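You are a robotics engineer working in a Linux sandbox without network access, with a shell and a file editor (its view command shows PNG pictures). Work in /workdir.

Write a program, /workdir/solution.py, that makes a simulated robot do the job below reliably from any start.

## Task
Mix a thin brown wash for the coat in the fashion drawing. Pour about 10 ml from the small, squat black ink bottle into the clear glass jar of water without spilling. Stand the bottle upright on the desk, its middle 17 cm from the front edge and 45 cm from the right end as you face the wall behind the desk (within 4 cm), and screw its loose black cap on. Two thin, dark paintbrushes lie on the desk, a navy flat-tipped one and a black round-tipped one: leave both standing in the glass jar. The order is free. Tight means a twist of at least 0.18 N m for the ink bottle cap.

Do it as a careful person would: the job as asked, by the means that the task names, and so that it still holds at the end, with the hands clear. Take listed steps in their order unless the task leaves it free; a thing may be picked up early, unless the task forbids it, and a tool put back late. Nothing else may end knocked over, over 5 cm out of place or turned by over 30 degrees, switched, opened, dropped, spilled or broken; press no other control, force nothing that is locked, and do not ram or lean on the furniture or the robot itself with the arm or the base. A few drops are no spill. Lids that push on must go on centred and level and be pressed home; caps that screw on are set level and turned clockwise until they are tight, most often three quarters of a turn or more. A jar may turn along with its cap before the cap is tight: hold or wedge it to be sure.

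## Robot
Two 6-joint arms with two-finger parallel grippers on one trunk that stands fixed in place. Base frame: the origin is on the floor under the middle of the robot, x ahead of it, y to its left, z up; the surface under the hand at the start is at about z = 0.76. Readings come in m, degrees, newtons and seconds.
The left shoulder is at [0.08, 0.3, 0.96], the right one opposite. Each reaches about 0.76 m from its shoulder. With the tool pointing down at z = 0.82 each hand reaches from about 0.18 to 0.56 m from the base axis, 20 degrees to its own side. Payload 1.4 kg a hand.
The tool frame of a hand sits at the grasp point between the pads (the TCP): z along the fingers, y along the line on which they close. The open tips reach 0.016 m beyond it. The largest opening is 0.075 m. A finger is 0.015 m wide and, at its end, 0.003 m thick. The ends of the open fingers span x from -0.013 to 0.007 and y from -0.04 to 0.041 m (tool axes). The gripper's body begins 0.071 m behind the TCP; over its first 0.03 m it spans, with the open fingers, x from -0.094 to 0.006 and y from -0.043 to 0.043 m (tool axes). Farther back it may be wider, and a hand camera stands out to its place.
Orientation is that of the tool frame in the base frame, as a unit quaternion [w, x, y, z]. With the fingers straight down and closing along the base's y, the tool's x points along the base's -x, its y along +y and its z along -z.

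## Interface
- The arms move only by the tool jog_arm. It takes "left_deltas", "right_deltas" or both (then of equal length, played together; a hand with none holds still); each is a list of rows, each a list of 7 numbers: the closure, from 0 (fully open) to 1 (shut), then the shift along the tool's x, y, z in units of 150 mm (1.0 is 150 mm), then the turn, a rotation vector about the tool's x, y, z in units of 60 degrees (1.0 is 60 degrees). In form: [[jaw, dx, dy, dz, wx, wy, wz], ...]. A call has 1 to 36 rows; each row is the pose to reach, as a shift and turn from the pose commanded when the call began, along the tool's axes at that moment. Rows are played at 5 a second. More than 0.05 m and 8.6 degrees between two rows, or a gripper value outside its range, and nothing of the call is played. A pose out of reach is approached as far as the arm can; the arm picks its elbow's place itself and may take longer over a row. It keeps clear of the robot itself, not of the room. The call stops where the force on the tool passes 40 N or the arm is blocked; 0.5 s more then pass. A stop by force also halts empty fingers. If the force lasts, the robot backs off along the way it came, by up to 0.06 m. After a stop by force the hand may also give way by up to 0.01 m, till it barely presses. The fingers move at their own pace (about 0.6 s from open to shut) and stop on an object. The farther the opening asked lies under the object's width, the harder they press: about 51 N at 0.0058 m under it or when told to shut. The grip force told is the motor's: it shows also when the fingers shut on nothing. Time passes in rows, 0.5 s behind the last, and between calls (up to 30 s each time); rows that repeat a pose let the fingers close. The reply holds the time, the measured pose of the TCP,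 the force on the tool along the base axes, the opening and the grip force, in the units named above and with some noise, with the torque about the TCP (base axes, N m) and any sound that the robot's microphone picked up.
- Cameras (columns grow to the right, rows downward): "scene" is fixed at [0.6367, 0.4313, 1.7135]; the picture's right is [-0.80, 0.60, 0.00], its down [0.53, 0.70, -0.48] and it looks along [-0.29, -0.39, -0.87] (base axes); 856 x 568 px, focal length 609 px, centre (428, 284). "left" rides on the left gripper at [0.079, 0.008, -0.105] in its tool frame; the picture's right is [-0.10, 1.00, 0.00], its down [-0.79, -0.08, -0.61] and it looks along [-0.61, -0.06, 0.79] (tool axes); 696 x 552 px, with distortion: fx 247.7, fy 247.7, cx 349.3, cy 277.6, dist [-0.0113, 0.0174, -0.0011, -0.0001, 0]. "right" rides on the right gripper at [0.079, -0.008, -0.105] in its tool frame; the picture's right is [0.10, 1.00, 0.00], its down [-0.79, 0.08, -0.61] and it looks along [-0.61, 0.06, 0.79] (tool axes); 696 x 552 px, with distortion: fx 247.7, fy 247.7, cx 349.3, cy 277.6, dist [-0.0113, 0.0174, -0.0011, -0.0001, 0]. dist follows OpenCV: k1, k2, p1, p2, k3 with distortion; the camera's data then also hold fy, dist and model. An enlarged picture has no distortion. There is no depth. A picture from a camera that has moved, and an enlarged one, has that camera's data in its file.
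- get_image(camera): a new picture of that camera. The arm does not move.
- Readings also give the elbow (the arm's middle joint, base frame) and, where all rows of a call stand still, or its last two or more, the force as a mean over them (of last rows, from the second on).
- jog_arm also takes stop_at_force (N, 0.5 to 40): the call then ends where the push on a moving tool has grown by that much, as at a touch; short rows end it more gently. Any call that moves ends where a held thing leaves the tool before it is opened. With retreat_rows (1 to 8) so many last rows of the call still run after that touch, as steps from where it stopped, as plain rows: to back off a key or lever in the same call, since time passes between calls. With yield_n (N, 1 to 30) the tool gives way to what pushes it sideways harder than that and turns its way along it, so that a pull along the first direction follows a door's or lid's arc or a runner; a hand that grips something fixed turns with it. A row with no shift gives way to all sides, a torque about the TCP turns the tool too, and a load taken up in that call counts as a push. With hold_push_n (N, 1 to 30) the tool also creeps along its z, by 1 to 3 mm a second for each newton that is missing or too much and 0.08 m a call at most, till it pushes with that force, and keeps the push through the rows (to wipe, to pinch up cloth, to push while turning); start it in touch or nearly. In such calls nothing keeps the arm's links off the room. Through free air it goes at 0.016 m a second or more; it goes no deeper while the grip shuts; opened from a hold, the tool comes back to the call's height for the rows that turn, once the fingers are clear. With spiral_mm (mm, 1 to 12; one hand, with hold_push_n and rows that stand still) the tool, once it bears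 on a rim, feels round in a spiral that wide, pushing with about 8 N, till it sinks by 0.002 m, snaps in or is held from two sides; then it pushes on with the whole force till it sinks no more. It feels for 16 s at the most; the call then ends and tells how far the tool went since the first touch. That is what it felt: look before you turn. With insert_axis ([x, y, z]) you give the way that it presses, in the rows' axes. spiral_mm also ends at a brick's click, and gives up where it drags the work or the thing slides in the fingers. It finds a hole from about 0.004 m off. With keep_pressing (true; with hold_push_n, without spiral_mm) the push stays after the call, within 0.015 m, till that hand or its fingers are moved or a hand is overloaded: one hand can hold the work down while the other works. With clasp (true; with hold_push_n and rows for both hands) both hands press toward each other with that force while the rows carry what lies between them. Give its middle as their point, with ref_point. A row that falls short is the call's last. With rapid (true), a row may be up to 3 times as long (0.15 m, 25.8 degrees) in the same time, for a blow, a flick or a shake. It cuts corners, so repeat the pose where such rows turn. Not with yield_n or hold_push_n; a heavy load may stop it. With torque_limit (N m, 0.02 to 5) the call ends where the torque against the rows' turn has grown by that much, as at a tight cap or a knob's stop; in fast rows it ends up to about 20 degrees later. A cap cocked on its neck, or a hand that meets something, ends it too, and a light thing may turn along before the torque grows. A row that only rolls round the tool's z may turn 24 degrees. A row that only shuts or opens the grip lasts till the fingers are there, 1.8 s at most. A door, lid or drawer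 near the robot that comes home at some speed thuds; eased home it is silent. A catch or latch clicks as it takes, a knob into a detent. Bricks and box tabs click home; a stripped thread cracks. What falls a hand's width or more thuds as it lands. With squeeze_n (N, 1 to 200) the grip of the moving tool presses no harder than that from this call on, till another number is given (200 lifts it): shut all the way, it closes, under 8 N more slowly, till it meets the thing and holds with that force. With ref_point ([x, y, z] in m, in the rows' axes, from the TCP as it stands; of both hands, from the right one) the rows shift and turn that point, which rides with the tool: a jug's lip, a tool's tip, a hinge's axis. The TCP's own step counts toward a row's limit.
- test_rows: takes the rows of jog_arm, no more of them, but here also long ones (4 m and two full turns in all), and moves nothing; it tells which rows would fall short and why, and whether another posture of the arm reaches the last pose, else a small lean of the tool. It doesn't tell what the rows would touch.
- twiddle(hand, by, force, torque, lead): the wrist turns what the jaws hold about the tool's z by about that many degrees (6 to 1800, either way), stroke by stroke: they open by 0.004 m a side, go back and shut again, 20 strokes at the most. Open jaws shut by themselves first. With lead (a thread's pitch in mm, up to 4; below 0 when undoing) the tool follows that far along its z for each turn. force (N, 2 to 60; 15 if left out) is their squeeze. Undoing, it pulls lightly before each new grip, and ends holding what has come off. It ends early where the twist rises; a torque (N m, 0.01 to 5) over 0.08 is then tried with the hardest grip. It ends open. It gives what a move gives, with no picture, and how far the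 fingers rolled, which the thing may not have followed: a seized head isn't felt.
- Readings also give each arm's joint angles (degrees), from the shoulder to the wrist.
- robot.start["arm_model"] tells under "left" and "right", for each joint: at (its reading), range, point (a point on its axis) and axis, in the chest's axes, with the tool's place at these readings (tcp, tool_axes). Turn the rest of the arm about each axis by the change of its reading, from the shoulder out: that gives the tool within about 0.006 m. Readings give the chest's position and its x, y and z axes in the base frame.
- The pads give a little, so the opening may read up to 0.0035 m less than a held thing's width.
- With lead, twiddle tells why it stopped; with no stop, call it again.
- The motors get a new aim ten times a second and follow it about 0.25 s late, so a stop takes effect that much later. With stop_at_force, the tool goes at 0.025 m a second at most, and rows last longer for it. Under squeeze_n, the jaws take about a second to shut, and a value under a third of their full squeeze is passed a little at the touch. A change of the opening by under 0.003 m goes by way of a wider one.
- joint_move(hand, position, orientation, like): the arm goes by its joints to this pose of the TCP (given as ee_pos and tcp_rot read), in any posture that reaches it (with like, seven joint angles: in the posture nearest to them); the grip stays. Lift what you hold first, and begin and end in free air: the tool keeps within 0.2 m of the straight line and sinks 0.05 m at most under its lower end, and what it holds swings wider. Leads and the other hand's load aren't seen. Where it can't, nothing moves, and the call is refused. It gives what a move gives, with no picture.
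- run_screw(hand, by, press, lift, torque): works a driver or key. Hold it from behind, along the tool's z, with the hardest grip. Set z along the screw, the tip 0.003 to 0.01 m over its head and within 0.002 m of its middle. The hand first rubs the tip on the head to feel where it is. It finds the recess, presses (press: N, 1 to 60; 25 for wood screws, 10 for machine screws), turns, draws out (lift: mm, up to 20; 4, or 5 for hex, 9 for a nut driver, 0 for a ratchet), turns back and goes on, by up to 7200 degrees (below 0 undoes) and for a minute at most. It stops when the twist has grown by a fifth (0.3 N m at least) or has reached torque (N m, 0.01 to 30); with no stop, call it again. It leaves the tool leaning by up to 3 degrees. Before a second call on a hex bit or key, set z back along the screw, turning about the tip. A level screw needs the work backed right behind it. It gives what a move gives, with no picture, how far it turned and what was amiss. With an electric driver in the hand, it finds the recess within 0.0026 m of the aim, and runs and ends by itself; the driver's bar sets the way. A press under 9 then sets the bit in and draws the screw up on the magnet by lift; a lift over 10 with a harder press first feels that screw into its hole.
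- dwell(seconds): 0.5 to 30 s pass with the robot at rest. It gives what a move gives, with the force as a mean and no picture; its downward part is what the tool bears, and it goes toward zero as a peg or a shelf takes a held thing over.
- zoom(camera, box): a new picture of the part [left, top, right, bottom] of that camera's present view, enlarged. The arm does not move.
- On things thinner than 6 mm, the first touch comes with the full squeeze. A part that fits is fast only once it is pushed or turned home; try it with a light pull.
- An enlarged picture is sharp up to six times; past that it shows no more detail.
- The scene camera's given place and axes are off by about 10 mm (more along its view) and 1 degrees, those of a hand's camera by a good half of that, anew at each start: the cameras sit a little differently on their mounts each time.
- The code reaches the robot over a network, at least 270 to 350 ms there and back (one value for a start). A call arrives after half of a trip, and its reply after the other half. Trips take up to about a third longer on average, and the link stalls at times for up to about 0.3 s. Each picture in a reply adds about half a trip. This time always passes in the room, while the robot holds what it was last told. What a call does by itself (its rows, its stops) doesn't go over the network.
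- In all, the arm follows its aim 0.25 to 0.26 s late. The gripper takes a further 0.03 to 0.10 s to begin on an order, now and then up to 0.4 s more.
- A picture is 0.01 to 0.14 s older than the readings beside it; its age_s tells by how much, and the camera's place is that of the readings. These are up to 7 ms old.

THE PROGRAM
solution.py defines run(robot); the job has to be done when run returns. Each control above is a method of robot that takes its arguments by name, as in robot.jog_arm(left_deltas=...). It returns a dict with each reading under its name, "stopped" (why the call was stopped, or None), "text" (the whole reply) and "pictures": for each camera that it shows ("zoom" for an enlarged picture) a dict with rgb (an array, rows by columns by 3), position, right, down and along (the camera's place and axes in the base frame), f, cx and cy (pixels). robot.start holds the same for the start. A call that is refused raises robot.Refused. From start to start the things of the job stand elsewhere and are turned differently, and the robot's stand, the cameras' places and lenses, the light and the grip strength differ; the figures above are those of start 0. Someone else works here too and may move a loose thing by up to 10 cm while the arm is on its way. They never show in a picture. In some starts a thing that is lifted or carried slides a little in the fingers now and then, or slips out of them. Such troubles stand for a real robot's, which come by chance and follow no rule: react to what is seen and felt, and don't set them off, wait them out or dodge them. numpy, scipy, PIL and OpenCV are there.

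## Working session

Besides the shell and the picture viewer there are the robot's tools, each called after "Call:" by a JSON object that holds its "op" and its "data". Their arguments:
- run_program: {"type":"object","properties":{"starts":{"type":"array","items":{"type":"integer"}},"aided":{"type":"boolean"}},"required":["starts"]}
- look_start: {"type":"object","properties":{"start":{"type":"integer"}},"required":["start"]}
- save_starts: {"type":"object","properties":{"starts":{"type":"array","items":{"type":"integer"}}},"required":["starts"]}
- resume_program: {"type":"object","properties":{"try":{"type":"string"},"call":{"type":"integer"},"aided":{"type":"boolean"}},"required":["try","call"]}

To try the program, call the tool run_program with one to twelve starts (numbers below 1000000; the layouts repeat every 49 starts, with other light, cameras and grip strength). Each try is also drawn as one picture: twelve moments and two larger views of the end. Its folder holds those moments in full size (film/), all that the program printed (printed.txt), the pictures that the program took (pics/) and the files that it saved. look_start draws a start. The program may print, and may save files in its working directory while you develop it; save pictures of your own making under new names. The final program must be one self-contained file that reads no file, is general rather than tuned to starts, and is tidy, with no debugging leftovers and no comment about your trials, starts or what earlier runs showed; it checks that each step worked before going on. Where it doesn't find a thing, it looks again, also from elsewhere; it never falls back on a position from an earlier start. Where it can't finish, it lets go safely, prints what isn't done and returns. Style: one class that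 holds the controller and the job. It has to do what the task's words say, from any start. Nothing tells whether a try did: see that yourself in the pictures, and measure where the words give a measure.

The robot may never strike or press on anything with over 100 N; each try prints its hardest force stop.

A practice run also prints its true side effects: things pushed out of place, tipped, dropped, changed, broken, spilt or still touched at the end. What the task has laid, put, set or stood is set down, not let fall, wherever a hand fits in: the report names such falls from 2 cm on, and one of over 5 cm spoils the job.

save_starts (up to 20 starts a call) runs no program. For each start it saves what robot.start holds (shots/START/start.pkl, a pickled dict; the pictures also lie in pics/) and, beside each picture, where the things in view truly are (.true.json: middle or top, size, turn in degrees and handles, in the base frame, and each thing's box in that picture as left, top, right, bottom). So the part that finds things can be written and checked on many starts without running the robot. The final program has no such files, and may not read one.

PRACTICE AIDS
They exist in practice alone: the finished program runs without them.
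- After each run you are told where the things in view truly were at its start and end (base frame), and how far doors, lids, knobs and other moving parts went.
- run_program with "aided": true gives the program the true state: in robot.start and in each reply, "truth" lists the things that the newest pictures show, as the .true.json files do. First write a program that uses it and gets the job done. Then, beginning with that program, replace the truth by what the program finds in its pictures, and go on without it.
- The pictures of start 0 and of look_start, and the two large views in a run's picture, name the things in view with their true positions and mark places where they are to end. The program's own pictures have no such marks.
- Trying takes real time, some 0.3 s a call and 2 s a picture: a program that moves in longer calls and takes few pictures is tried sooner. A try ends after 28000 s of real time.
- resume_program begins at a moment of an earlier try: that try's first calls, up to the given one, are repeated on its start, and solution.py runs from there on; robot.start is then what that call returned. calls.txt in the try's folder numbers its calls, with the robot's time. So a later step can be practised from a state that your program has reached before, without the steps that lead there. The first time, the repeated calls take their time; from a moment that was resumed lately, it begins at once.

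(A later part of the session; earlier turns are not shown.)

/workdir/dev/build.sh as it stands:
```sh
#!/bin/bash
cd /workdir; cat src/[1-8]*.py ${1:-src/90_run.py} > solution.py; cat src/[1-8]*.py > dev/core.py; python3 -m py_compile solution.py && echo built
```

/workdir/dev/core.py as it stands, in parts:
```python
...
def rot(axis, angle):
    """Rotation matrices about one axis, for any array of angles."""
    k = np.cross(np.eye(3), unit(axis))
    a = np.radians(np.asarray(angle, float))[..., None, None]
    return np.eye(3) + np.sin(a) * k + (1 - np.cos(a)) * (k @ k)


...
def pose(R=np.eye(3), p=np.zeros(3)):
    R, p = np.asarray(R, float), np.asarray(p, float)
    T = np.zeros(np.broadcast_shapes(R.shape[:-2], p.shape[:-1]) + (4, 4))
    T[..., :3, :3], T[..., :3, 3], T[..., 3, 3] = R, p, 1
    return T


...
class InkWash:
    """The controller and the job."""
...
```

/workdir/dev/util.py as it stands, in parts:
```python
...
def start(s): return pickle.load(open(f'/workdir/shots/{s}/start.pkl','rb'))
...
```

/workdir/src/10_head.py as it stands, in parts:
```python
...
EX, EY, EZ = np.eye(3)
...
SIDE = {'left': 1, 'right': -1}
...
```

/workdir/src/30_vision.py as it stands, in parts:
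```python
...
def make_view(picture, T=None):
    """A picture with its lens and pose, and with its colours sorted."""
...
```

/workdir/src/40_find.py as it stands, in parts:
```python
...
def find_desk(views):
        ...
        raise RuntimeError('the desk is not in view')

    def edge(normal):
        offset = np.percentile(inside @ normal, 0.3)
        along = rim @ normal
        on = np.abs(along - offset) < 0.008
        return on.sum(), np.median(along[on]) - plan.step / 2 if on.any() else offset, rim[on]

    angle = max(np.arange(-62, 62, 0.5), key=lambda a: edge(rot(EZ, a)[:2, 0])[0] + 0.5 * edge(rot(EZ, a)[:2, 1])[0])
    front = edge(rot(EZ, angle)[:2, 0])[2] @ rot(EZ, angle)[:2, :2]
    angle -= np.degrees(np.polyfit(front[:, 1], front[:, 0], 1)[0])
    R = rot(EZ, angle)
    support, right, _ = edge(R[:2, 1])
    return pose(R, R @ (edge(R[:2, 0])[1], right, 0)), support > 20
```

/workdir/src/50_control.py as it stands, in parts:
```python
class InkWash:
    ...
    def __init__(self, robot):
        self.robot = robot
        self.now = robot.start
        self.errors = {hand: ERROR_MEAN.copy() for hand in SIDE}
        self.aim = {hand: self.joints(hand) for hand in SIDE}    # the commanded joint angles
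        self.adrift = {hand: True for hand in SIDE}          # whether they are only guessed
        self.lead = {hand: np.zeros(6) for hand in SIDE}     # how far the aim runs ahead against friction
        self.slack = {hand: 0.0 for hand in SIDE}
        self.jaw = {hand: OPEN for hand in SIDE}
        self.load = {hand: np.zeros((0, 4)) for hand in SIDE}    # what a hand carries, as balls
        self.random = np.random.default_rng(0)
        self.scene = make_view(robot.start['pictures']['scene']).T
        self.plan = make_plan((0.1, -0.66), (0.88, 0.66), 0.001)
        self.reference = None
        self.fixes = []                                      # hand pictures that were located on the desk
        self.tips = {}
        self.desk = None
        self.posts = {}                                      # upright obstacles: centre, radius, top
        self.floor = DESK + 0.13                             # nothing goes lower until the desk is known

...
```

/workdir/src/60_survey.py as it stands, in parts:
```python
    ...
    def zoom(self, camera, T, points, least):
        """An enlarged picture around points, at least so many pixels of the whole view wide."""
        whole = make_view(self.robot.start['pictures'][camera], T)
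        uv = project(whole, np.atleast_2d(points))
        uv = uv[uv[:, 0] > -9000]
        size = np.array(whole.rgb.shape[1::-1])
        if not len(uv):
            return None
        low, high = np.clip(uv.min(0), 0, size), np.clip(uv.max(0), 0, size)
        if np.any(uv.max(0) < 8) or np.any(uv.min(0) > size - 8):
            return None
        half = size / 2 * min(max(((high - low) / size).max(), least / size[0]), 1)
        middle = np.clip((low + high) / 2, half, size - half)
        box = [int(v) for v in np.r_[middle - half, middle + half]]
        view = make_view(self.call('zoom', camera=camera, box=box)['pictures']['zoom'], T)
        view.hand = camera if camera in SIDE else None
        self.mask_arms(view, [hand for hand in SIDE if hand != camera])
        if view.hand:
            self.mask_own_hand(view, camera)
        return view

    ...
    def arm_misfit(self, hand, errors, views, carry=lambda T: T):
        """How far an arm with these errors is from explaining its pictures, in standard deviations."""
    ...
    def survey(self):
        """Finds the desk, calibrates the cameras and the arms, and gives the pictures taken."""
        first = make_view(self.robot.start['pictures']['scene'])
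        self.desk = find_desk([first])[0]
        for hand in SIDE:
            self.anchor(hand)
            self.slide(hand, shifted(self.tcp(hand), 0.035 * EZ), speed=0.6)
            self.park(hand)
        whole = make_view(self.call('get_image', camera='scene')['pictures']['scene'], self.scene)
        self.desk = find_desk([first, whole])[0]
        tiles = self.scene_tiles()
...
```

View /workdir/start0/pics/000_scene.png

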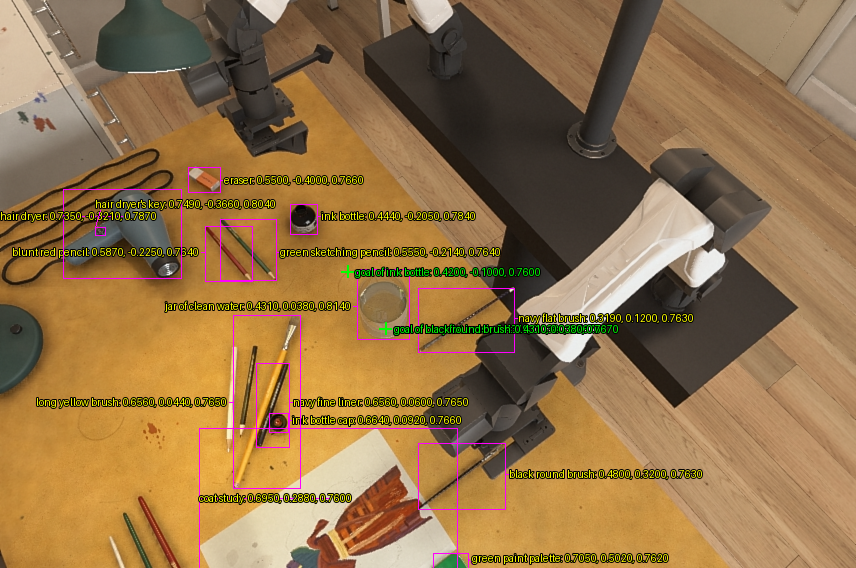

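```bash
cd /workdir && cat dev/util.py dev/t7.py dev/mont.py; cat shots/0/pics/000_scene.true.json | head -c 3000; ls runs
```

```text
import json,pickle,numpy as np,cv2
from kin import *
from mont import mont
def truth(s):
    d={}
    for c in ['scene','left','right']:
        for x in json.load(open(f'/workdir/shots/{s%49}/pics/000_{c}.true.json'))['things']: d.setdefault(x['name'],x)
    return d
def deskT(s):
    k=truth(s)['front right of the desk']; R=rot(EZ,k['yaw']+90)
    return pose(R,np.array([*k['top'][:2],0])-R@np.array([0.13,0.3,0]))
def start(s): return pickle.load(open(f'/workdir/shots/{s}/start.pkl','rb'))
def camT(c):
    R=np.c_[c['right'],c['down'],c['along']]; u,_,v=np.linalg.svd(R); return pose(u@v,c['position'])
def proj(c,P,T=None):
    T=camT(c) if T is None else T
    X=(np.atleast_2d(P)-T[:3,3])@T[:3,:3]; x=X[:,0]/X[:,2]; y=X[:,1]/X[:,2]
    if 'dist' in c:
        k1,k2,p1,p2,k3=c['dist']; r=x*x+y*y; g=1+k1*r+k2*r*r
        x,y=x*g+2*p1*x*y+p2*(r+2*x*x),y*g+p1*(r+2*y*y)+2*p2*x*y
    return np.c_[c['cx']+c['f']*x,c['cy']+c.get('fy',c['f'])*y]
import sys; sys.path.insert(0,'dev')
from util import start,deskT
from core import *
for s in range(52):
    st=start(s); D=deskT(s); E,ok=find_desk([make_view(st['pictures']['scene'])]); d=inv(D)@E
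    g=apply(d,(0.17,0.45,0))-(0.17,0.45,0)
    print(f'{s}:{g[0]*1000:.0f},{g[1]*1000:.0f},{turn_of(d[:3,:3])[2]:.1f},{int(ok)}',end='  ')
import sys,cv2,numpy as np
def mont(files,out,cols=2,scale=1.0,labels=None):
    ims=[]
    for i,f in enumerate(files):
        im=cv2.imread(f) if isinstance(f,str) else f
        if scale!=1: im=cv2.resize(im,None,fx=scale,fy=scale,interpolation=cv2.INTER_AREA if scale<1 else cv2.INTER_CUBIC)
        im=np.ascontiguousarray(im)
        lab=labels[i] if labels else (f[-28:] if isinstance(f,str) else str(i))
        cv2.putText(im,lab,(4,14),cv2.FONT_HERSHEY_SIMPLEX,0.45,(0,255,255),1,cv2.LINE_AA)
        ims.append(im)
    H=max(i.shape[0] for i in ims);W=max(i.shape[1] for i in ims)
    rows=(len(ims)+cols-1)//cols
    M=np.zeros((rows*H,cols*W,3),np.uint8)
    for k,im in enumerate(ims):
        r,c=divmod(k,cols); M[r*H:r*H+im.shape[0],c*W:c*W+im.shape[1]]=im
    cv2.imwrite(out,M)
if __name__=='__main__':
    mont(sys.argv[4:],sys.argv[1],int(sys.argv[2]),float(sys.argv[3]))
{"time_s": 0.0, "things": [{"name": "ink bottle", "centre": [0.444, -0.205, 0.784], "size": [0.046, 0.045, 0.048], "yaw": -120.0, "tilt": 0, "foot_top_z": [0.76, 0.808], "box": [290, 204, 317, 234]}, {"name": "jar of clean water", "centre": [0.431, 0.038, 0.814], "size": [0.08, 0.08, 0.108], "yaw": -74.0, "tilt": 0, "foot_top_z": [0.76, 0.868], "box": [357, 269, 409, 339]}, {"name": "front right of the desk", "top": [0.38, -0.25, 0.76], "size": [0.4, 0.2], "yaw": -90.0}, {"name": "navy flat brush", "centre": [0.319, 0.12, 0.763], "size": [0.006, 0.005, 0.201], "yaw": -90.0, "tilt": 90, "foot_top_z": [0.759, 0.766], "box": [418, 288, 514, 352]}, {"name": "black round brush", "centre": [0.48, 0.32, 0.763], "size": [0.005, 0.005, 0.16], "yaw": 90.0, "tilt": 90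, "foot_top_z": [0.76, 0.765], "box": [418, 443, 505, 509]}, {"name": "green sketching pencil", "centre": [0.555, -0.214, 0.764], "size": [0.009, 0.007, 0.17], "yaw": 7.0, "tilt": 90, "foot_top_z": [0.76, 0.767], "box": [220, 219, 276, 280]}, {"name": "eraser", "centre": [0.55, -0.4, 0.766], "size": [0.062, 0.022, 0.012], "yaw": -70.0, "tilt": 0, "foot_top_z": [0.76, 0.772], "box": [188, 167, 220, 192]}, {"name": "blunt red pencil", "centre": [0.587, -0.225, 0.764], "size": [0.009, 0.007, 0.15], "yaw": 6.0, "tilt": 90, "foot_top_z": [0.76, 0.767], "box": [205, 226, 252, 281]}, {"name": "cap of the burnt sienna tube", "centre": [0.593, 0.519, 0.772], "size": [0.017, 0.016, 0.014], "yaw": -90.0, "tilt": 0, "foot_top_z": [0.765, 0.778]}, {"name": "hair dryer", "centre": [0.735, -0.321, 0.787], "size": [0.164, 0.175, 0.076], "yaw": -91.0, "tilt": 9, "foot_top_z": [0.733, 0.841], "box": [63, 189, 181, 278]}, {"name": "coat study", "centre": [0.695, 0.288, 0.76], "corners": [[0.842, 0.181, 0.76], [0.845, 0.391, 0.76], [0.548, 0.395, 0.76], [0.545, 0.185, 0.76]], "top_z": 0.76, "own_corners": [[0.548, 0.395, 0.76], [0.545, 0.185, 0.76], [0.842, 0.181, 0.76], [0.845, 0.391, 0.76]], "lies_open": 1.0, "box": [199, 428, 457, 568]}, {"name": "ink bottle cap", "centre": [0.664, 0.092, 0.766], "size": [0.027, 0.026, 0.012], "yaw": -90.0, "tilt": 180, "foot_top_z": [0.76, 0.772], "box": [269, 413, 288, 432]}, {"name": "hair dryer's key", "centre": [0.749, -0.366, 0.804], "handles": [[0.749, -0.366, 0.806]], "moves": "slides", "axis": [-0.15, -0.04, -0.99], "now": -0.0, "shut_open": [0.0, 0.002], "box": [95, 227, 105, 235]}, {"name": "navy fine liner", "centre": [0.656, 0.06, 0.765], "size": [0.009, 0.009, 0.134], "yaw": -48.0, "tilt": 90, "foot_top_z": [0.76, 0.769], "box": [256, 363,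 289, 447]}, {"name": "long yellow brush", "centre": [0.656, 0.044, 0.765], "size": [0.017, 0.011, 0.283], "yaw": 132.0, "tilt": 90, "foot_top_z": [0.759, 0.772], "box": [233, 315, 300, 488]}, {"name": "green paint palette", "centre": [0.705, 0.502, 0.762], "size": [0.217, 0.308, 0.005], "yaw": -91.0, "tilt": 0, "foot_top_z": [0.76, 0.765], "box": [433, 553, 468, 568]}]}004_start2
005_start15
005_start2
005_start7
006_start2
```

```bash
cd /workdir && python3 - <<'E'
import re
p='src/40_find.py'; s=open(p).read()
s=s.replace("""    angle = max(np.arange(-62, 62, 0.5), key=lambda a: edge(rot(EZ, a)[:2, 0])[0] + 0.5 * edge(rot(EZ, a)[:2, 1])[0])
""","""    def support(angle):
        count, offset, _ = edge(rot(EZ, angle)[:2, 0])
        return (count + 0.5 * edge(rot(EZ, angle)[:2, 1])[0]) * (offset > 0.05)

    angle = max(np.arange(-62, 62, 0.5), key=support)
""").replace("""    support, right, _ = edge(R[:2, 1])
    return pose(R, R @ (edge(R[:2, 0])[1], right, 0)), support > 20""","""    count, right, _ = edge(R[:2, 1])
    return pose(R, R @ (edge(R[:2, 0])[1], right, 0)), count > 20""")
open(p,'w').write(s)
p='src/50_control.py'; s=open(p).read()
s=s.replace("""        self.scene = make_view(robot.start['pictures']['scene']).T
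""","""        self.lenses = robot.start['pictures']
        self.scene = make_view(self.lenses['scene']).T
""")
open(p,'w').write(s)
p='src/60_survey.py'; s=open(p).read()
s=s.replace("self.robot.start['pictures'][camera]","self.lenses[camera]").replace("self.robot.start['pictures']['scene']","self.lenses['scene']")
open(p,'w').write(s)
E
cat > dev/devbase.py <<'E'


# ================= dev harness
import pickle, time, traceback, os


class Dev(InkWash):
    count = 0
    log = None

    def call(self, name, **a):
        r = super().call(name, **a)
        self.count += 1
        if self.log is not None and 'left_ee_pos' in r:
            self.log.append(dict(n=self.count, name=name, args={k: v for k, v in a.items() if 'deltas' not in k},
                                 r={k: v for k, v in r.items() if k not in ('pictures',)},
                                 aim={h: np.array(self.aim[h]) for h in SIDE}))
        return r

    def dump(self, name, **extra):
        d = {k: v for k, v in vars(self).items() if k not in ('robot',)}
        d['count'] = self.count
        pickle.dump((d, extra), open(name + '.pkl', 'wb'))
        print('DUMP', name, 'after call', self.count, 't', self.now['time_s'])

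    @classmethod
    def restore(cls, robot, path):
        self = cls.__new__(cls)
        d, extra = pickle.load(open(path, 'rb'))
        vars(self).update(d)
        self.robot = robot
        return self, extra

E
cat > dev/e1.py <<'E'

def run(robot):
    job = Dev(robot); job.log = []
    np.set_printoptions(precision=2, suppress=True, linewidth=200)
    t = time.process_time()
    try:
        whole, tiles, views = job.survey()
    except Exception:
        traceback.print_exc(file=__import__('sys').stdout); job.dump('fail'); return
    print('cpu', time.process_time() - t, 'fixes', [v.hand for v in job.fixes].count('left'), len(job.fixes))
    for h in SIDE:
        print(h, job.errors[h])
        m = job.arm_misfit(h, job.errors[h], [v for v in job.fixes if v.hand == h])
        print('  rms', np.sqrt(np.mean(m[18:-4] ** 2)), 'tips', m[-4:])
    job.dump('survey', whole=whole, tiles=tiles, views=views)
E
cat > dev/mk.sh <<'E'
#!/bin/bash
cd /workdir; cat dev/devbase.py $1 > /tmp/tail.py; dev/build.sh /tmp/tail.py
E
chmod +x dev/mk.sh; dev/mk.sh dev/e1.py && python3 dev/t7.py
```

```text
built
0:-19,-43,-1.7,1  1:-7,-8,0.0,1  2:5,29,1.2,1  3:24,60,1.1,1  4:-3,-17,-0.0,1  5:-18,29,-0.7,0  6:-3,23,-1.0,1  7:-13,48,-0.1,1  8:-8,28,-0.1,1  9:-25,3,-0.9,0  10:9,-15,1.3,1  11:-11,-50,-1.9,1  12:-17,8,0.1,1  13:4,-26,-1.1,1  14:7,-2,-0.1,1  15:17,-7,0.5,1  16:6,-4,-0.4,0  17:-55,-1,-0.7,1  18:33,7,0.0,1  19:-12,-10,-0.8,0  20:-5,-12,-1.4,1  21:-4,-5,-0.6,1  22:6,-16,-0.5,1  23:6,-7,-1.0,0  24:-17,13,0.4,1  25:-5,-21,-3.0,1  26:-1,23,-0.3,1  27:11,-8,0.3,1  28:4,2,-0.4,0  29:15,31,0.6,0  30:-2,12,0.2,0  31:-25,-0,-0.8,1  32:5,5,-0.4,1  33:2,-28,0.2,1  34:-19,-48,-1.8,1  35:47,37,0.3,1  36:-4,22,-0.7,1  37:7,7,-0.2,1  38:-7,30,0.6,0  39:13,-1,-0.4,1  40:-23,-18,-0.0,1  41:-11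,5,0.5,0  42:6,-3,-0.1,1  43:1,16,-0.8,0  44:2,-28,0.3,1  45:7,-5,-0.0,0  46:-14,13,0.9,1  47:2,-17,0.3,1  48:3,20,0.9,1  49:19,23,1.1,1  50:-12,-9,0.5,1  51:21,12,0.3,1  
```

Call:
{"op": "run_program", "data": {"starts": [0,9,32], "aided": true}}

```text
start 0: the program ran to its end; ended at 135 s after 58 calls; force stops 0; side effects: none; picture: runs/007_start0/film.png
truly, at the start (base frame, m): ink bottle middle [0.444, -0.205, 0.784], turned -120.0 degrees; jar of clean water middle [0.431, 0.038, 0.814], turned -74.0 degrees; front right of the desk top [0.38, -0.25, 0.76], turned -90.0 degrees; navy flat brush middle [0.319, 0.12, 0.763], turned -90.0 degrees; black round brush middle [0.48, 0.32, 0.763], turned 90.0 degrees; green sketching pencil middle [0.555, -0.214, 0.764], turned 7.0 degrees; eraser middle [0.55, -0.4, 0.766], turned -70.0 degrees; blunt red pencil middle [0.587, -0.225, 0.764], turned 6.0 degrees; cap of the burnt sienna tube middle [0.593, 0.519, 0.772], turned -90.0 degrees; hair dryer middle [0.735, -0.321, 0.787], turned -91.0 degrees; coat study middle [0.695, 0.288, 0.76], its own corners [[0.548, 0.395, 0.76], [0.545, 0.185, 0.76], [0.842, 0.181, 0.76], [0.845, 0.391, 0.76]], 100% lying open; ink bottle cap middle [0.664, 0.092, 0.766], turned -90.0 degrees; hair dryer's key middle [0.749, -0.366, 0.804], slid to -0.0 (shut 0.0, open 0.002); navy fine liner middle [0.656, 0.06, 0.765], turned -48.0 degrees; long yellow brush middle [0.656, 0.044, 0.765], turned 132.0 degrees; green paint palette middle [0.705, 0.502, 0.762], turned -91.0 degrees
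truly, at the end (base frame, m): ink bottle middle [0.444, -0.205, 0.784], turned -120.0 degrees; jar of clean water middle [0.431, 0.038, 0.814], turned -74.0 degrees; front right of the desk top [0.38, -0.25, 0.76], turned -90.0 degrees; navy flat brush middle [0.319, 0.12, 0.763], turned -90.0 degrees; black round brush middle [0.48, 0.32, 0.763], turned 90.0 degrees; cap of the olive green tube middle [0.563, 0.689, 0.775], turned -101.0 degrees; cap of the burnt sienna tube middle [0.593, 0.519, 0.772], turned -90.0 degrees; tube of olive green paint middle [0.616, 0.679, 0.768], turned -101.0 degrees; cap of the burnt umber tube middle [0.553, 0.815, 0.775], turned -94.0 degrees; eraser middle [0.55, -0.4, 0.766], turned -70.0 degrees; cap of the yellow ochre tube middle [0.591, 0.752, 0.775], turned -88.0 degrees
truly, parts that move: hair dryer's key slides from 0 (shut) to 2 (open) mm: -0 at the start, -0 to -0 on the way, -0 at the end; warm lamp head turns from -35 (shut) to 35 (open) degrees: -0 at the start, -0 to -0 on the way, -0 at the end
cpu 15.360509334 fixes 7 14
left [ 0.56 -0.19 -0.13 -2.28  1.02  0.71 -0.32  0.41 -0.08 -2.72 -3.28  9.24 -0.08 -0.74  0.01  0.01  0.58 -0.66]
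  rms 0.8554060399304056 tips [-0.14 -0.79 -0.94 -0.29]
right [-0.25  0.04  0.13 -3.28 -1.29 -0.27 -0.27 -0.32  0.13 -1.64 -4.92  1.19 -0.05 -0.92 -0.01 -0.06 -0.55  0.86]
  rms 1.196666724181209 tips [ 1.13 -0.05 -0.8  -0.11]
DUMP survey after call 58 t 134.4

start 9: the program ran to its end; ended at 118 s after 57 calls; force stops 0; side effects: none; picture: runs/007_start9/film.png
truly, at the start (base frame, m): ink bottle middle [0.719, -0.209, 0.784], turned 136.0 degrees; jar of clean water middle [0.484, -0.117, 0.814], turned -114.0 degrees; front right of the desk top [0.693, -0.297, 0.76], turned -45.0 degrees; navy flat brush middle [0.389, -0.078, 0.763], turned -45.0 degrees; black round brush middle [0.361, 0.177, 0.763], turned 135.0 degrees; cap of the burnt sienna tube middle [0.3, 0.398, 0.772], turned -45.0 degrees; coat study middle [0.535, 0.306, 0.76], its own corners [[0.356, 0.278, 0.76], [0.502, 0.127, 0.76], [0.715, 0.334, 0.76], [0.569, 0.485, 0.76]], 100% lying open; green paint palette middle [0.391, 0.465, 0.762], turned -46.0 degrees; rinse cup middle [0.583, 0.418, 0.807], turned -45.0 degrees; tube of burnt sienna paint middle [0.586, 0.489, 0.776], turned -73.0 degrees; paint spatula middle [0.497, 0.516, 0.772], turned 13.0 degrees; tube of olive green paint middle [0.203, 0.527, 0.768], turned -56.0 degrees; cap of the olive green tube middle [0.158, 0.497, 0.775], turned -56.0 degrees; ink bottle cap middle [0.652, 0.146, 0.766], turned -45.0 degrees; navy fine liner middle [0.669, 0.117, 0.765], turned -3.0 degrees; wide red brush middle [0.737, 0.364, 0.765], turned 47.0 degrees
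truly, at the end (base frame, m): ink bottle middle [0.719, -0.209, 0.784], turned 136.0 degrees; jar of clean water middle [0.484, -0.117, 0.814], turned -114.0 degrees; front right of the desk top [0.693, -0.297, 0.76], turned -45.0 degrees; navy flat brush middle [0.389, -0.078, 0.763], turned -45.0 degrees; black round brush middle [0.361, 0.177, 0.763], turned 135.0 degrees; tube of yellow ochre paint middle [0.171, 0.6, 0.768], turned -43.0 degrees; tube of olive green paint middle [0.203, 0.527, 0.768], turned -56.0 degrees; cap of the yellow ochre tube middle [0.134, 0.561, 0.775], turned -43.0 degrees; cap of the olive green tube middle [0.158, 0.497, 0.775], turned -56.0 degrees; tube of burnt umber paint middle [0.103, 0.614, 0.768], turned -49.0 degrees; cap of the burnt umber tube middle [0.063, 0.579, 0.775], turned -49.0 degrees; tube of titanium white paint middle [0.072, 0.676, 0.768], turned -46.0 degrees; cap of the titanium white tube middle [0.034, 0.639, 0.775], turned -46.0 degrees; paint rag middle [0.163, 0.797, 0.768], its own corners [[0.062, 0.781, 0.763], [0.158, 0.709, 0.763], [0.263, 0.804, 0.766], [0.154, 0.899, 0.764]], 89% lying open; cap of the burnt sienna tube middle [0.3, 0.398, 0.772], turned -45.0 degrees; green paint palette middle [0.391, 0.465, 0.762], turned -46.0 degrees
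truly, parts that move: warm lamp head turns from -35 (shut) to 35 (open) degrees: -0 at the start, -0 to -0 on the way, -0 at the end; daylight lamp head turns from -35 (shut) to 35 (open) degrees: -0 at the start, -0 to -0 on the way, -0 at the end
cpu 16.320224926 fixes 7 14
left [ -1.1   -0.25  -0.11  -2.78   0.85   0.43  -0.56   0.09  -0.05   3.25   3.54 -10.59   0.22  -0.86  -0.03  -0.25   1.92  -0.49]
  rms 0.9240834363123611 tips [ 0.4  -0.23 -0.41 -0.19]
right [-0.78  0.24  0.05  0.08  0.65  1.6   0.15 -0.02  0.72 -1.42  0.91 13.61 -0.14 -1.17 -0.02  0.33 -1.8  -0.9 ]
  rms 0.9179376818947386 tips [ 1.13  0.59  0.42 -0.74]
DUMP survey after call 57 t 117.4

start 32: the program ran to its end; ended at 102 s after 44 calls; force stops 0; side effects: none; picture: runs/007_start32/film.png
truly, at the start (base frame, m): ink bottle middle [0.203, -0.477, 0.784], turned -76.0 degrees; jar of clean water middle [0.272, -0.191, 0.814], turned -101.0 degrees; front right of the desk top [0.092, -0.445, 0.76], turned -135.0 degrees; navy flat brush middle [0.311, -0.141, 0.763], turned -135.0 degrees; black round brush middle [0.566, -0.113, 0.763], turned 45.0 degrees; eraser middle [0.106, -0.672, 0.766], turned -115.0 degrees; blunt red pencil middle [0.257, -0.574, 0.764], turned -39.0 degrees; green sketching pencil middle [0.241, -0.544, 0.764], turned -38.0 degrees; hair dryer middle [0.293, -0.747, 0.787], turned -136.0 degrees; hair dryer's key middle [0.271, -0.789, 0.804], slid to -0.0 (shut 0.0, open 0.002); hair dryer cord middle [0.227, -0.911, 0.767]; charcoal pencil middle [0.492, -0.466, 0.764], turned -82.0 degrees; white pastel pencil middle [0.508, -0.489, 0.764], turned -75.0 degrees; warm lamp switch middle [0.462, -0.858, 0.785], slid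 to -0.0 (shut 0.0, open 0.003); long yellow brush middle [0.495, -0.433, 0.765], turned 87.0 degrees; navy fine liner middle [0.506, -0.421, 0.765], turned -93.0 degrees
truly, at the end (base frame, m): ink bottle middle [0.203, -0.477, 0.784], turned -76.0 degrees; jar of clean water middle [0.272, -0.191, 0.814], turned -101.0 degrees; navy flat brush middle [0.311, -0.141, 0.763], turned -135.0 degrees; black round brush middle [0.566, -0.113, 0.763], turned 45.0 degrees; green sketching pencil middle [0.241, -0.544, 0.764], turned -38.0 degrees; blunt red pencil middle [0.257, -0.574, 0.764], turned -39.0 degrees; eraser middle [0.106, -0.672, 0.766], turned -115.0 degrees; long yellow brush middle [0.495, -0.433, 0.765], turned 87.0 degrees; charcoal pencil middle [0.492, -0.466, 0.764], turned -82.0 degrees; navy fine liner middle [0.506, -0.421, 0.765], turned -93.0 degrees; white pastel pencil middle [0.508, -0.489, 0.764], turned -75.0 degrees; hair dryer middle [0.293, -0.747, 0.787], turned -136.0 degrees; ink bottle cap middle [0.535, -0.404, 0.766], turned -135.0 degrees
truly, parts that move: hair dryer's key slides from 0 (shut) to 2 (open) mm: -0 at the start, -0 to -0 on the way, -0 at the end; warm lamp switch slides from 0 (shut) to 3 (open) mm: -0 at the start, -0 to -0 on the way, -0 at the end; warm lamp post turns from -50 (shut) to 50 (open) degrees: 0 at the start, 0 to 0 on the way, 0 at the end; warm lamp head turns from -35 (shut) to 35 (open) degrees: -0 at the start, -0 to -0 on the way, -0 at the end
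Traceback (most recent call last):
  File "solution.py", line 923, in run
    whole, tiles, views = job.survey()
                          ~~~~~~~~~~^^
  File "solution.py", line 871, in survey
    if path is not None and not self.follow(hand, path):
                                ~~~~~~~~~~~^^^^^^^^^^^^
  File "solution.py", line 630, in follow
    reply = self.send(hand, part, **options)
  File "solution.py", line 588, in send
    reply = self.call('jog_arm', **{hand + '_deltas': rows.tolist()}, **options)
  File "solution.py", line 895, in call
    r = super().call(name, **a)
  File "solution.py", line 441, in call
    reply = getattr(self.robot, name)(**arguments)
Refused: row 1 steps farther than a row can; nothing moved
DUMP fail after call 43 t 101.3
```

```bash
cd /workdir && cat > dev/ld.py <<'E'
import sys,pickle; sys.path.insert(0,'/workdir/dev')
import numpy as np, cv2
from util import start,deskT,truth,mont
from core import *
np.set_printoptions(precision=2,suppress=True,linewidth=200)
def load(path):
    job=InkWash.__new__(InkWash); d,extra=pickle.load(open(path,'rb')); vars(job).update(d); job.robot=None
    return job,extra
def qs(r,hand):
    j,s=r[hand+'_joint angles'],SIDE[hand]
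    return np.array([-s*j[0],j[1],j[3],j[4],-s*(j[5]-90),-s*j[6]])
E
cat > /tmp/a.py <<'E'
from ld import *
job,ex=load('runs/007_start32/fail.pkl')
for e in job.log:
    if e['name']=='dwell': continue
    print(e['n'],e['name'],e['r']['time_s'],e['r']['stopped'],'L',qs(e['r'],'left'),'R',qs(e['r'],'right'))
print(job.aim,job.lead,job.adrift)
print(job.log[-2]['r']['text'])
E
PYTHONPATH=dev python3 /tmp/a.py; tail -5 runs/007_start32/calls.txt
```

```text
39 91.0 s get_image
40 97.3 s jog_arm
41 98.7 s dwell
42 99.0 s get_image
43 101.3 s jog_armTraceback (most recent call last):
  File "/tmp/a.py", line 1, in <module>
    from ld import *
  File "/workdir/dev/ld.py", line 2, in <module>
    import numpy as np, cv2
ModuleNotFoundError: No module named 'cv2'
```

View /workdir/runs/007_start32/film.png

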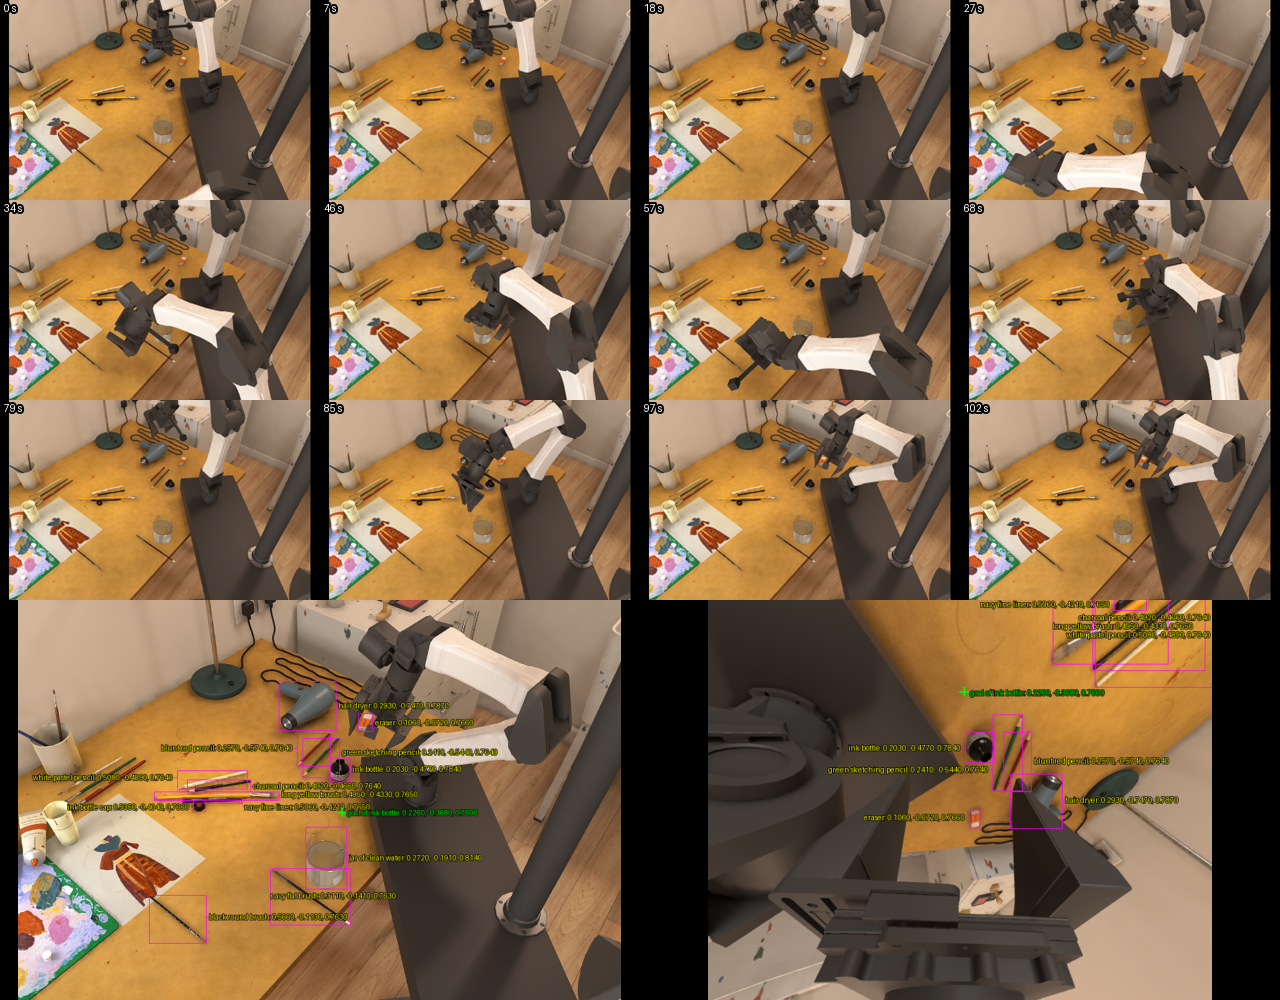

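```bash
cd /workdir && echo $PYTHONPATH; cat > dev/py <<'E'
#!/bin/bash
cd /workdir; PYTHONPATH=$PYTHONPATH:/workdir/dev exec python3 "$@"
E
chmod +x dev/py; dev/py /tmp/a.py | tail -22
```

```text
{'left': array([ 58.11,  -5.45, 112.32,  37.76,   0.21,  -0.33]), 'right': array([-43.48, -47.81, 137.39,  76.2 ,   3.57,  81.6 ])} {'left': array([ 0.41, -0.62,  0.63, -0.55,  0.41, -0.13]), 'right': array([0., 0., 0., 0., 0., 0.])} {'left': False, 'right': True}
time_s: 98.7
left_ee_pos: [0.2466, 0.5966, 0.9868]
left_tcp_rot: [0.261, -0.463, 0.834, 0.145]
left_force: [0.6, 1.4, -0.1]
left_mean force: [1.33, 1.23, 0.83]
left_torque: [-0.01, 0.01, -0.01]
left_opening: 0.075
left_finger_force: 0.1
left_joint angles: [-57.8, -4.9, 0.0, 111.8, 38.3, 90.2, 0.2]
left_elbow: [0.0589, 0.298, 1.223]
right_ee_pos: [0.1717, -0.3601, 0.9625]
right_tcp_rot: [0.127, 0.882, 0.455, 0.011]
right_force: [1.2, 1.0, 1.4]
right_mean force: [1.42, 1.2, 1.59]
right_torque: [-0.04, 0.02, -0.05]
right_opening: 0.075
right_finger_force: 0.1
right_joint angles: [-43.4, -47.8, 0.0, 137.3, 76.2, 93.6, 81.6]
right_elbow: [-0.067, -0.1793, 1.1371]
chest position: [0.0001, 0.0, 0.9601]
chest axes: [[1.0, 0.0, 0.0], [0.0, 1.0, 0.0], [0.0, 0.0, 1.0]]
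```

```bash
cd /workdir && cat > /tmp/a.py <<'E'
from ld import *
job,ex=load('runs/007_start32/fail.pkl')
for e in job.log[-9:]:
    print(e['n'],e['name'],e['r']['time_s'],e['r']['stopped'],'R',qs(e['r'],'right'),'prev aim',e['aim']['right'])
print(job.log[-1]['r']['text'][:600])
for s in (0,9):
    job,ex=load(f'runs/007_start{s}/survey.pkl')
    for e in job.log:
        if e['name']=='dwell':
            print(s,e['n'],'L',qs(e['r'],'left'),e['aim']['left']-qs(e['r'],'left'),'R',qs(e['r'],'right'),e['aim']['right']-qs(e['r'],'right'))
        elif e['r']['stopped']: print(e['r']['stopped'])
E
dev/py /tmp/a.py
```

```text
31 dwell 69.3 None R [-58.1  -4.9 111.8  38.1   0.    0. ] prev aim [-58.11  -4.55 111.68  38.24  -0.21   0.15]
33 jog_arm 78.8 None R [-58.1  -4.9 111.8  38.1   0.    0. ] prev aim [-58.11  -4.55 111.68  38.24  -0.21   0.15]
34 jog_arm 83.2 None R [  6.3 -22.3 138.1  23.7 -24.   14. ] prev aim [-58.11  -4.55 111.68  38.24  -0.21   0.15]
35 dwell 84.6 None R [  6.3 -22.3 138.1  23.7 -24.   14. ] prev aim [  6.77 -21.79 137.32  23.11 -23.39  14.46]
37 jog_arm 89.3 None R [32.7 11.9 91.1 60.  27.8 90.9] prev aim [  6.77 -21.79 137.32  23.11 -23.39  14.46]
38 dwell 90.7 None R [32.7 11.9 91.1 60.  27.8 90.9] prev aim [32.89 12.59 90.23 60.87 28.35 91.45]
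40 jog_arm 97.3 None R [-43.4 -47.8 137.3  76.2   3.6  81.6] prev aim [32.89 12.59 90.23 60.87 28.35 91.45]
41 dwell 98.7 None R [-43.4 -47.8 137.3  76.2   3.6  81.6] prev aim [-43.39 -47.79 137.32  76.19   3.59  81.6 ]
43 jog_arm 101.3 None R [-43.5 -47.8 137.4  76.2   3.6  81.6] prev aim [-43.39 -47.79 137.32  76.19   3.59  81.6 ]
time_s: 101.3
left_ee_pos: [0.2465, 0.5966, 0.9867]
left_tcp_rot: [0.261, -0.463, 0.834, 0.145]
left_force: [1.8, 1.6, 0.2]
left_torque: [-0.03, 0.03, 0.02]
left_opening: 0.075
left_finger_force: 0.1
left_joint angles: [-57.8, -4.9, 0.0, 111.8, 38.3, 90.2, 0.2]
left_elbow: [0.0589, 0.298, 1.223]
right_ee_pos: [0.1716, -0.3601, 0.9623]
right_tcp_rot: [0.127, 0.882, 0.455, 0.011]
right_force: [0.9, 1.6, 2.1]
right_torque: [-0.02, 0.05, -0.01]
right_opening: 0.075
right_finger_force: 0.0
right_joint angles: [-43.5, -47.8, 0.0, 137.4, 76.2, 93.6, 81.6]
right_elbow: [-0.067, -0.1793, 1.1371]
right 
0 15 L [ 33.3  30.2  67.8  81.    0.5 -10.3] [ 0.27  0.79 -0.6   0.31 -0.13  0.28] R [-58.4  -4.8 112.   38.4  -0.2  -0.4] [ 0.29  0.25 -0.32 -0.64  0.41  0.62]
0 18 L [  8.2  -6.5 120.3  35.7  -8.2  54. ] [-0.37 -0.72  0.47 -0.2  -0.41  0.19] R [-58.3  -4.7 112.   38.4  -0.1  -0.3] [ 0.19  0.15 -0.32 -0.64  0.31  0.52]
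0 21 L [-36.4 -30.7 142.3  63.3 -20.6 108.2] [-0.14  0.04  0.61 -0.06 -0.6   0.28] R [-58.3  -4.7 111.9  38.3  -0.1  -0.3] [ 0.19  0.15 -0.22 -0.54  0.31  0.52]
0 24 L [-66.8  44.1  59.8  28.4  -9.9  47.7] [-0.03  1.43 -1.15 -0.83 -0.01 -0.31] R [-58.3  -4.7 111.8  38.3  -0.1  -0.3] [ 0.19  0.15 -0.12 -0.54  0.31  0.52]
0 27 L [-47.5   6.1  96.8  65.9   1.   11.6] [-0.01 -1.07  1.31 -0.39  0.21 -0.48] R [-58.3  -4.7 111.8  38.3  -0.1  -0.3] [ 0.19  0.15 -0.12 -0.54  0.31  0.52]
0 30 L [-62.5  40.8  58.5  81.2 -45.4 -72.9] [-0.33  0.28 -0.13  0.49 -0.69 -0.47] R [-58.3  -4.7 111.8  38.3  -0.1  -0.3] [ 0.19  0.15 -0.12 -0.54  0.31  0.52]
0 33 L [ 37.2 -20.1 132.8  42.9  47.4  -1.8] [ 0.33 -0.    0.08  0.23  0.61  0.75] R [-58.2  -4.7 111.7  38.3  -0.1  -0.3] [ 0.09  0.15 -0.02 -0.54  0.31  0.52]
0 37 L [ 57.8  -4.8 111.9  38.3  -0.3   0.1] [ 0.4   0.25 -0.22 -0.54  0.09  0.29] R [-45.8  34.6  72.8  69.7 -40.    8.7] [ 0.07  0.66 -0.49  0.13 -0.4   0.14]
0 40 L [ 57.8  -4.8 111.9  38.3  -0.3   0.1] [ 0.4   0.25 -0.22 -0.54  0.09  0.29] R [ 17.5   7.4 103.4  50.1   1.7  10.6] [ 0.69  0.38 -0.28 -0.32  0.43  0.7 ]
0 43 L [ 57.8  -4.8 111.8  38.3  -0.3   0.1] [ 0.4   0.25 -0.12 -0.54  0.09  0.29] R [  2.4 -46.5 142.5  38.1   6.7  -5.5] [-0.49  0.25  0.23 -0.5   0.03 -0.47]
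0 46 L [ 57.8  -4.7 111.8  38.3  -0.3   0.1] [ 0.4   0.15 -0.12 -0.54  0.09  0.29] R [65.1 35.6 67.4 62.1 47.1 67.5] [ 0.07  0.92 -0.44 -0.15  0.54  0.27]
0 49 L [ 57.9  -4.7 111.7  38.2  -0.4   0.1] [ 0.3   0.15 -0.02 -0.44  0.19  0.29] R [-60.5 -34.8 143.7  65.5 -33.8  99.9] [-0.04  0.26  0.21  0.31 -0.39 -0.23]
0 53 L [ 57.9  -4.7 111.7  38.2  -0.4   0.2] [ 0.3   0.15 -0.02 -0.44  0.19  0.19] R [ 50.6  39.6  56.4  55.4 -33.5 -93.4] [ 0.15  1.3  -1.72  1.06  0.27  0.03]
0 56 L [ 57.9  -4.7 111.6  38.2  -0.4   0.2] [ 0.3   0.15  0.08 -0.44  0.19  0.19] R [  -0.2   13.7   99.2   65.6  -46.6 -110.8] [ 0.58  0.02 -0.14 -1.06 -0.41  1.16]
9 15 L [ 16.3 -46.9 157.   26.3  44.4 -80.6] [-1.23 -1.15  0.37  0.18 -0.23 -1.34] R [-58.2  -5.1 111.9  38.2  -0.3  -0.2] [ 0.09 -0.44  0.42 -0.44  0.09  0.35]
9 18 L [ -39.2  -12.6  128.4   37.2    4.6 -105.1] [-0.12  0.53 -0.7   0.01 -0.12 -0.21] R [-58.2  -5.1 111.9  38.2  -0.3  -0.2] [ 0.09 -0.44  0.42 -0.44  0.09  0.35]
9 21 L [-40.4  38.   56.3  73.5 -10.1 -54.1] [-0.39  1.08 -1.02  0.48 -0.46  0.25] R [-58.3  -5.1 112.   38.2  -0.3  -0.2] [ 0.19 -0.44  0.32 -0.44  0.09  0.35]
9 24 L [-49.8   9.5 100.1  61.8  -8.5  37.7] [-0.09 -0.4   0.06 -0.03  0.16  0.38] R [-58.3  -5.2 112.   38.2  -0.3  -0.2] [ 0.19 -0.34  0.32 -0.44  0.09  0.35]
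9 27 L [-52.5  53.6  45.4  47.4 -33.   77.3] [-0.14  0.22  0.25 -0.6  -0.39  0.42] R [-58.3  -5.2 112.   38.2  -0.4  -0.2] [ 0.19 -0.34  0.32 -0.44  0.19  0.35]
9 30 L [-47.   13.7 114.    3.   10.8 107.8] [ 0.57 -0.76  0.68 -0.78  0.73  0.53] R [-58.3  -5.2 112.1  38.2  -0.4  -0.2] [ 0.19 -0.34  0.22 -0.44  0.19  0.35]
9 33 L [-36.2 -35.4 149.6   6.9   5.6  49.7] [ 0.57 -0.73  0.75  0.75  0.05 -0.11] R [-58.3  -5.2 112.1  38.2  -0.4  -0.2] [ 0.19 -0.34  0.22 -0.44  0.19  0.35]
9 37 L [ 57.9  -5.1 112.5  38.   -0.   -0. ] [ 0.3   0.55 -0.82  0.42 -0.21 -0.15] R [ -2.5  11.3 111.1  12.7 -34.9 -48.1] [ 0.26  0.31 -0.14  0.22 -0.35 -0.24]
9 40 L [ 57.9  -5.1 112.4  38.   -0.   -0. ] [ 0.3   0.55 -0.72  0.42 -0.21 -0.15] R [ 33.6  20.5  80.5  56.5   8.  -25.5] [-0.09  0.48 -0.16 -0.06  0.36  0.19]
9 43 L [ 57.9  -5.1 112.4  38.   -0.   -0. ] [ 0.3   0.55 -0.72  0.42 -0.21 -0.15] R [ 51.3 -18.1 129.3  27.2   2.6  19. ] [ 0.52 -0.17  0.28 -0.33  0.03  0.56]
9 46 L [ 57.9  -5.1 112.3  38.   -0.   -0. ] [ 0.3   0.55 -0.62  0.42 -0.21 -0.15] R [74.2 25.5 77.9 67.1 41.  56.3] [ 0.01  0.85 -0.42  0.05  0.51  0.19]
9 49 L [ 57.9  -5.1 112.3  38.   -0.   -0. ] [ 0.3   0.55 -0.62  0.42 -0.21 -0.15] R [ 41.9  15.1 106.5  20.4  38.1 105.8] [-0.37 -0.73 -0.11  0.33 -0.47  0.31]
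9 52 L [ 58.   -5.  112.2  38.   -0.   -0. ] [ 0.2   0.45 -0.52  0.42 -0.21 -0.15] R [  8.5  14.3  99.   68.3 -17.4 101. ] [-0.19  0.54  0.67 -0.48 -0.33 -0.16]
9 55 L [ 58.   -5.  112.2  38.1  -0.   -0. ] [ 0.2   0.45 -0.52  0.32 -0.21 -0.15] R [-24.5  49.5  53.   51.3 -41.9  70.6] [-0.11  0.57 -0.31 -0.36 -0.45 -0.23]
```

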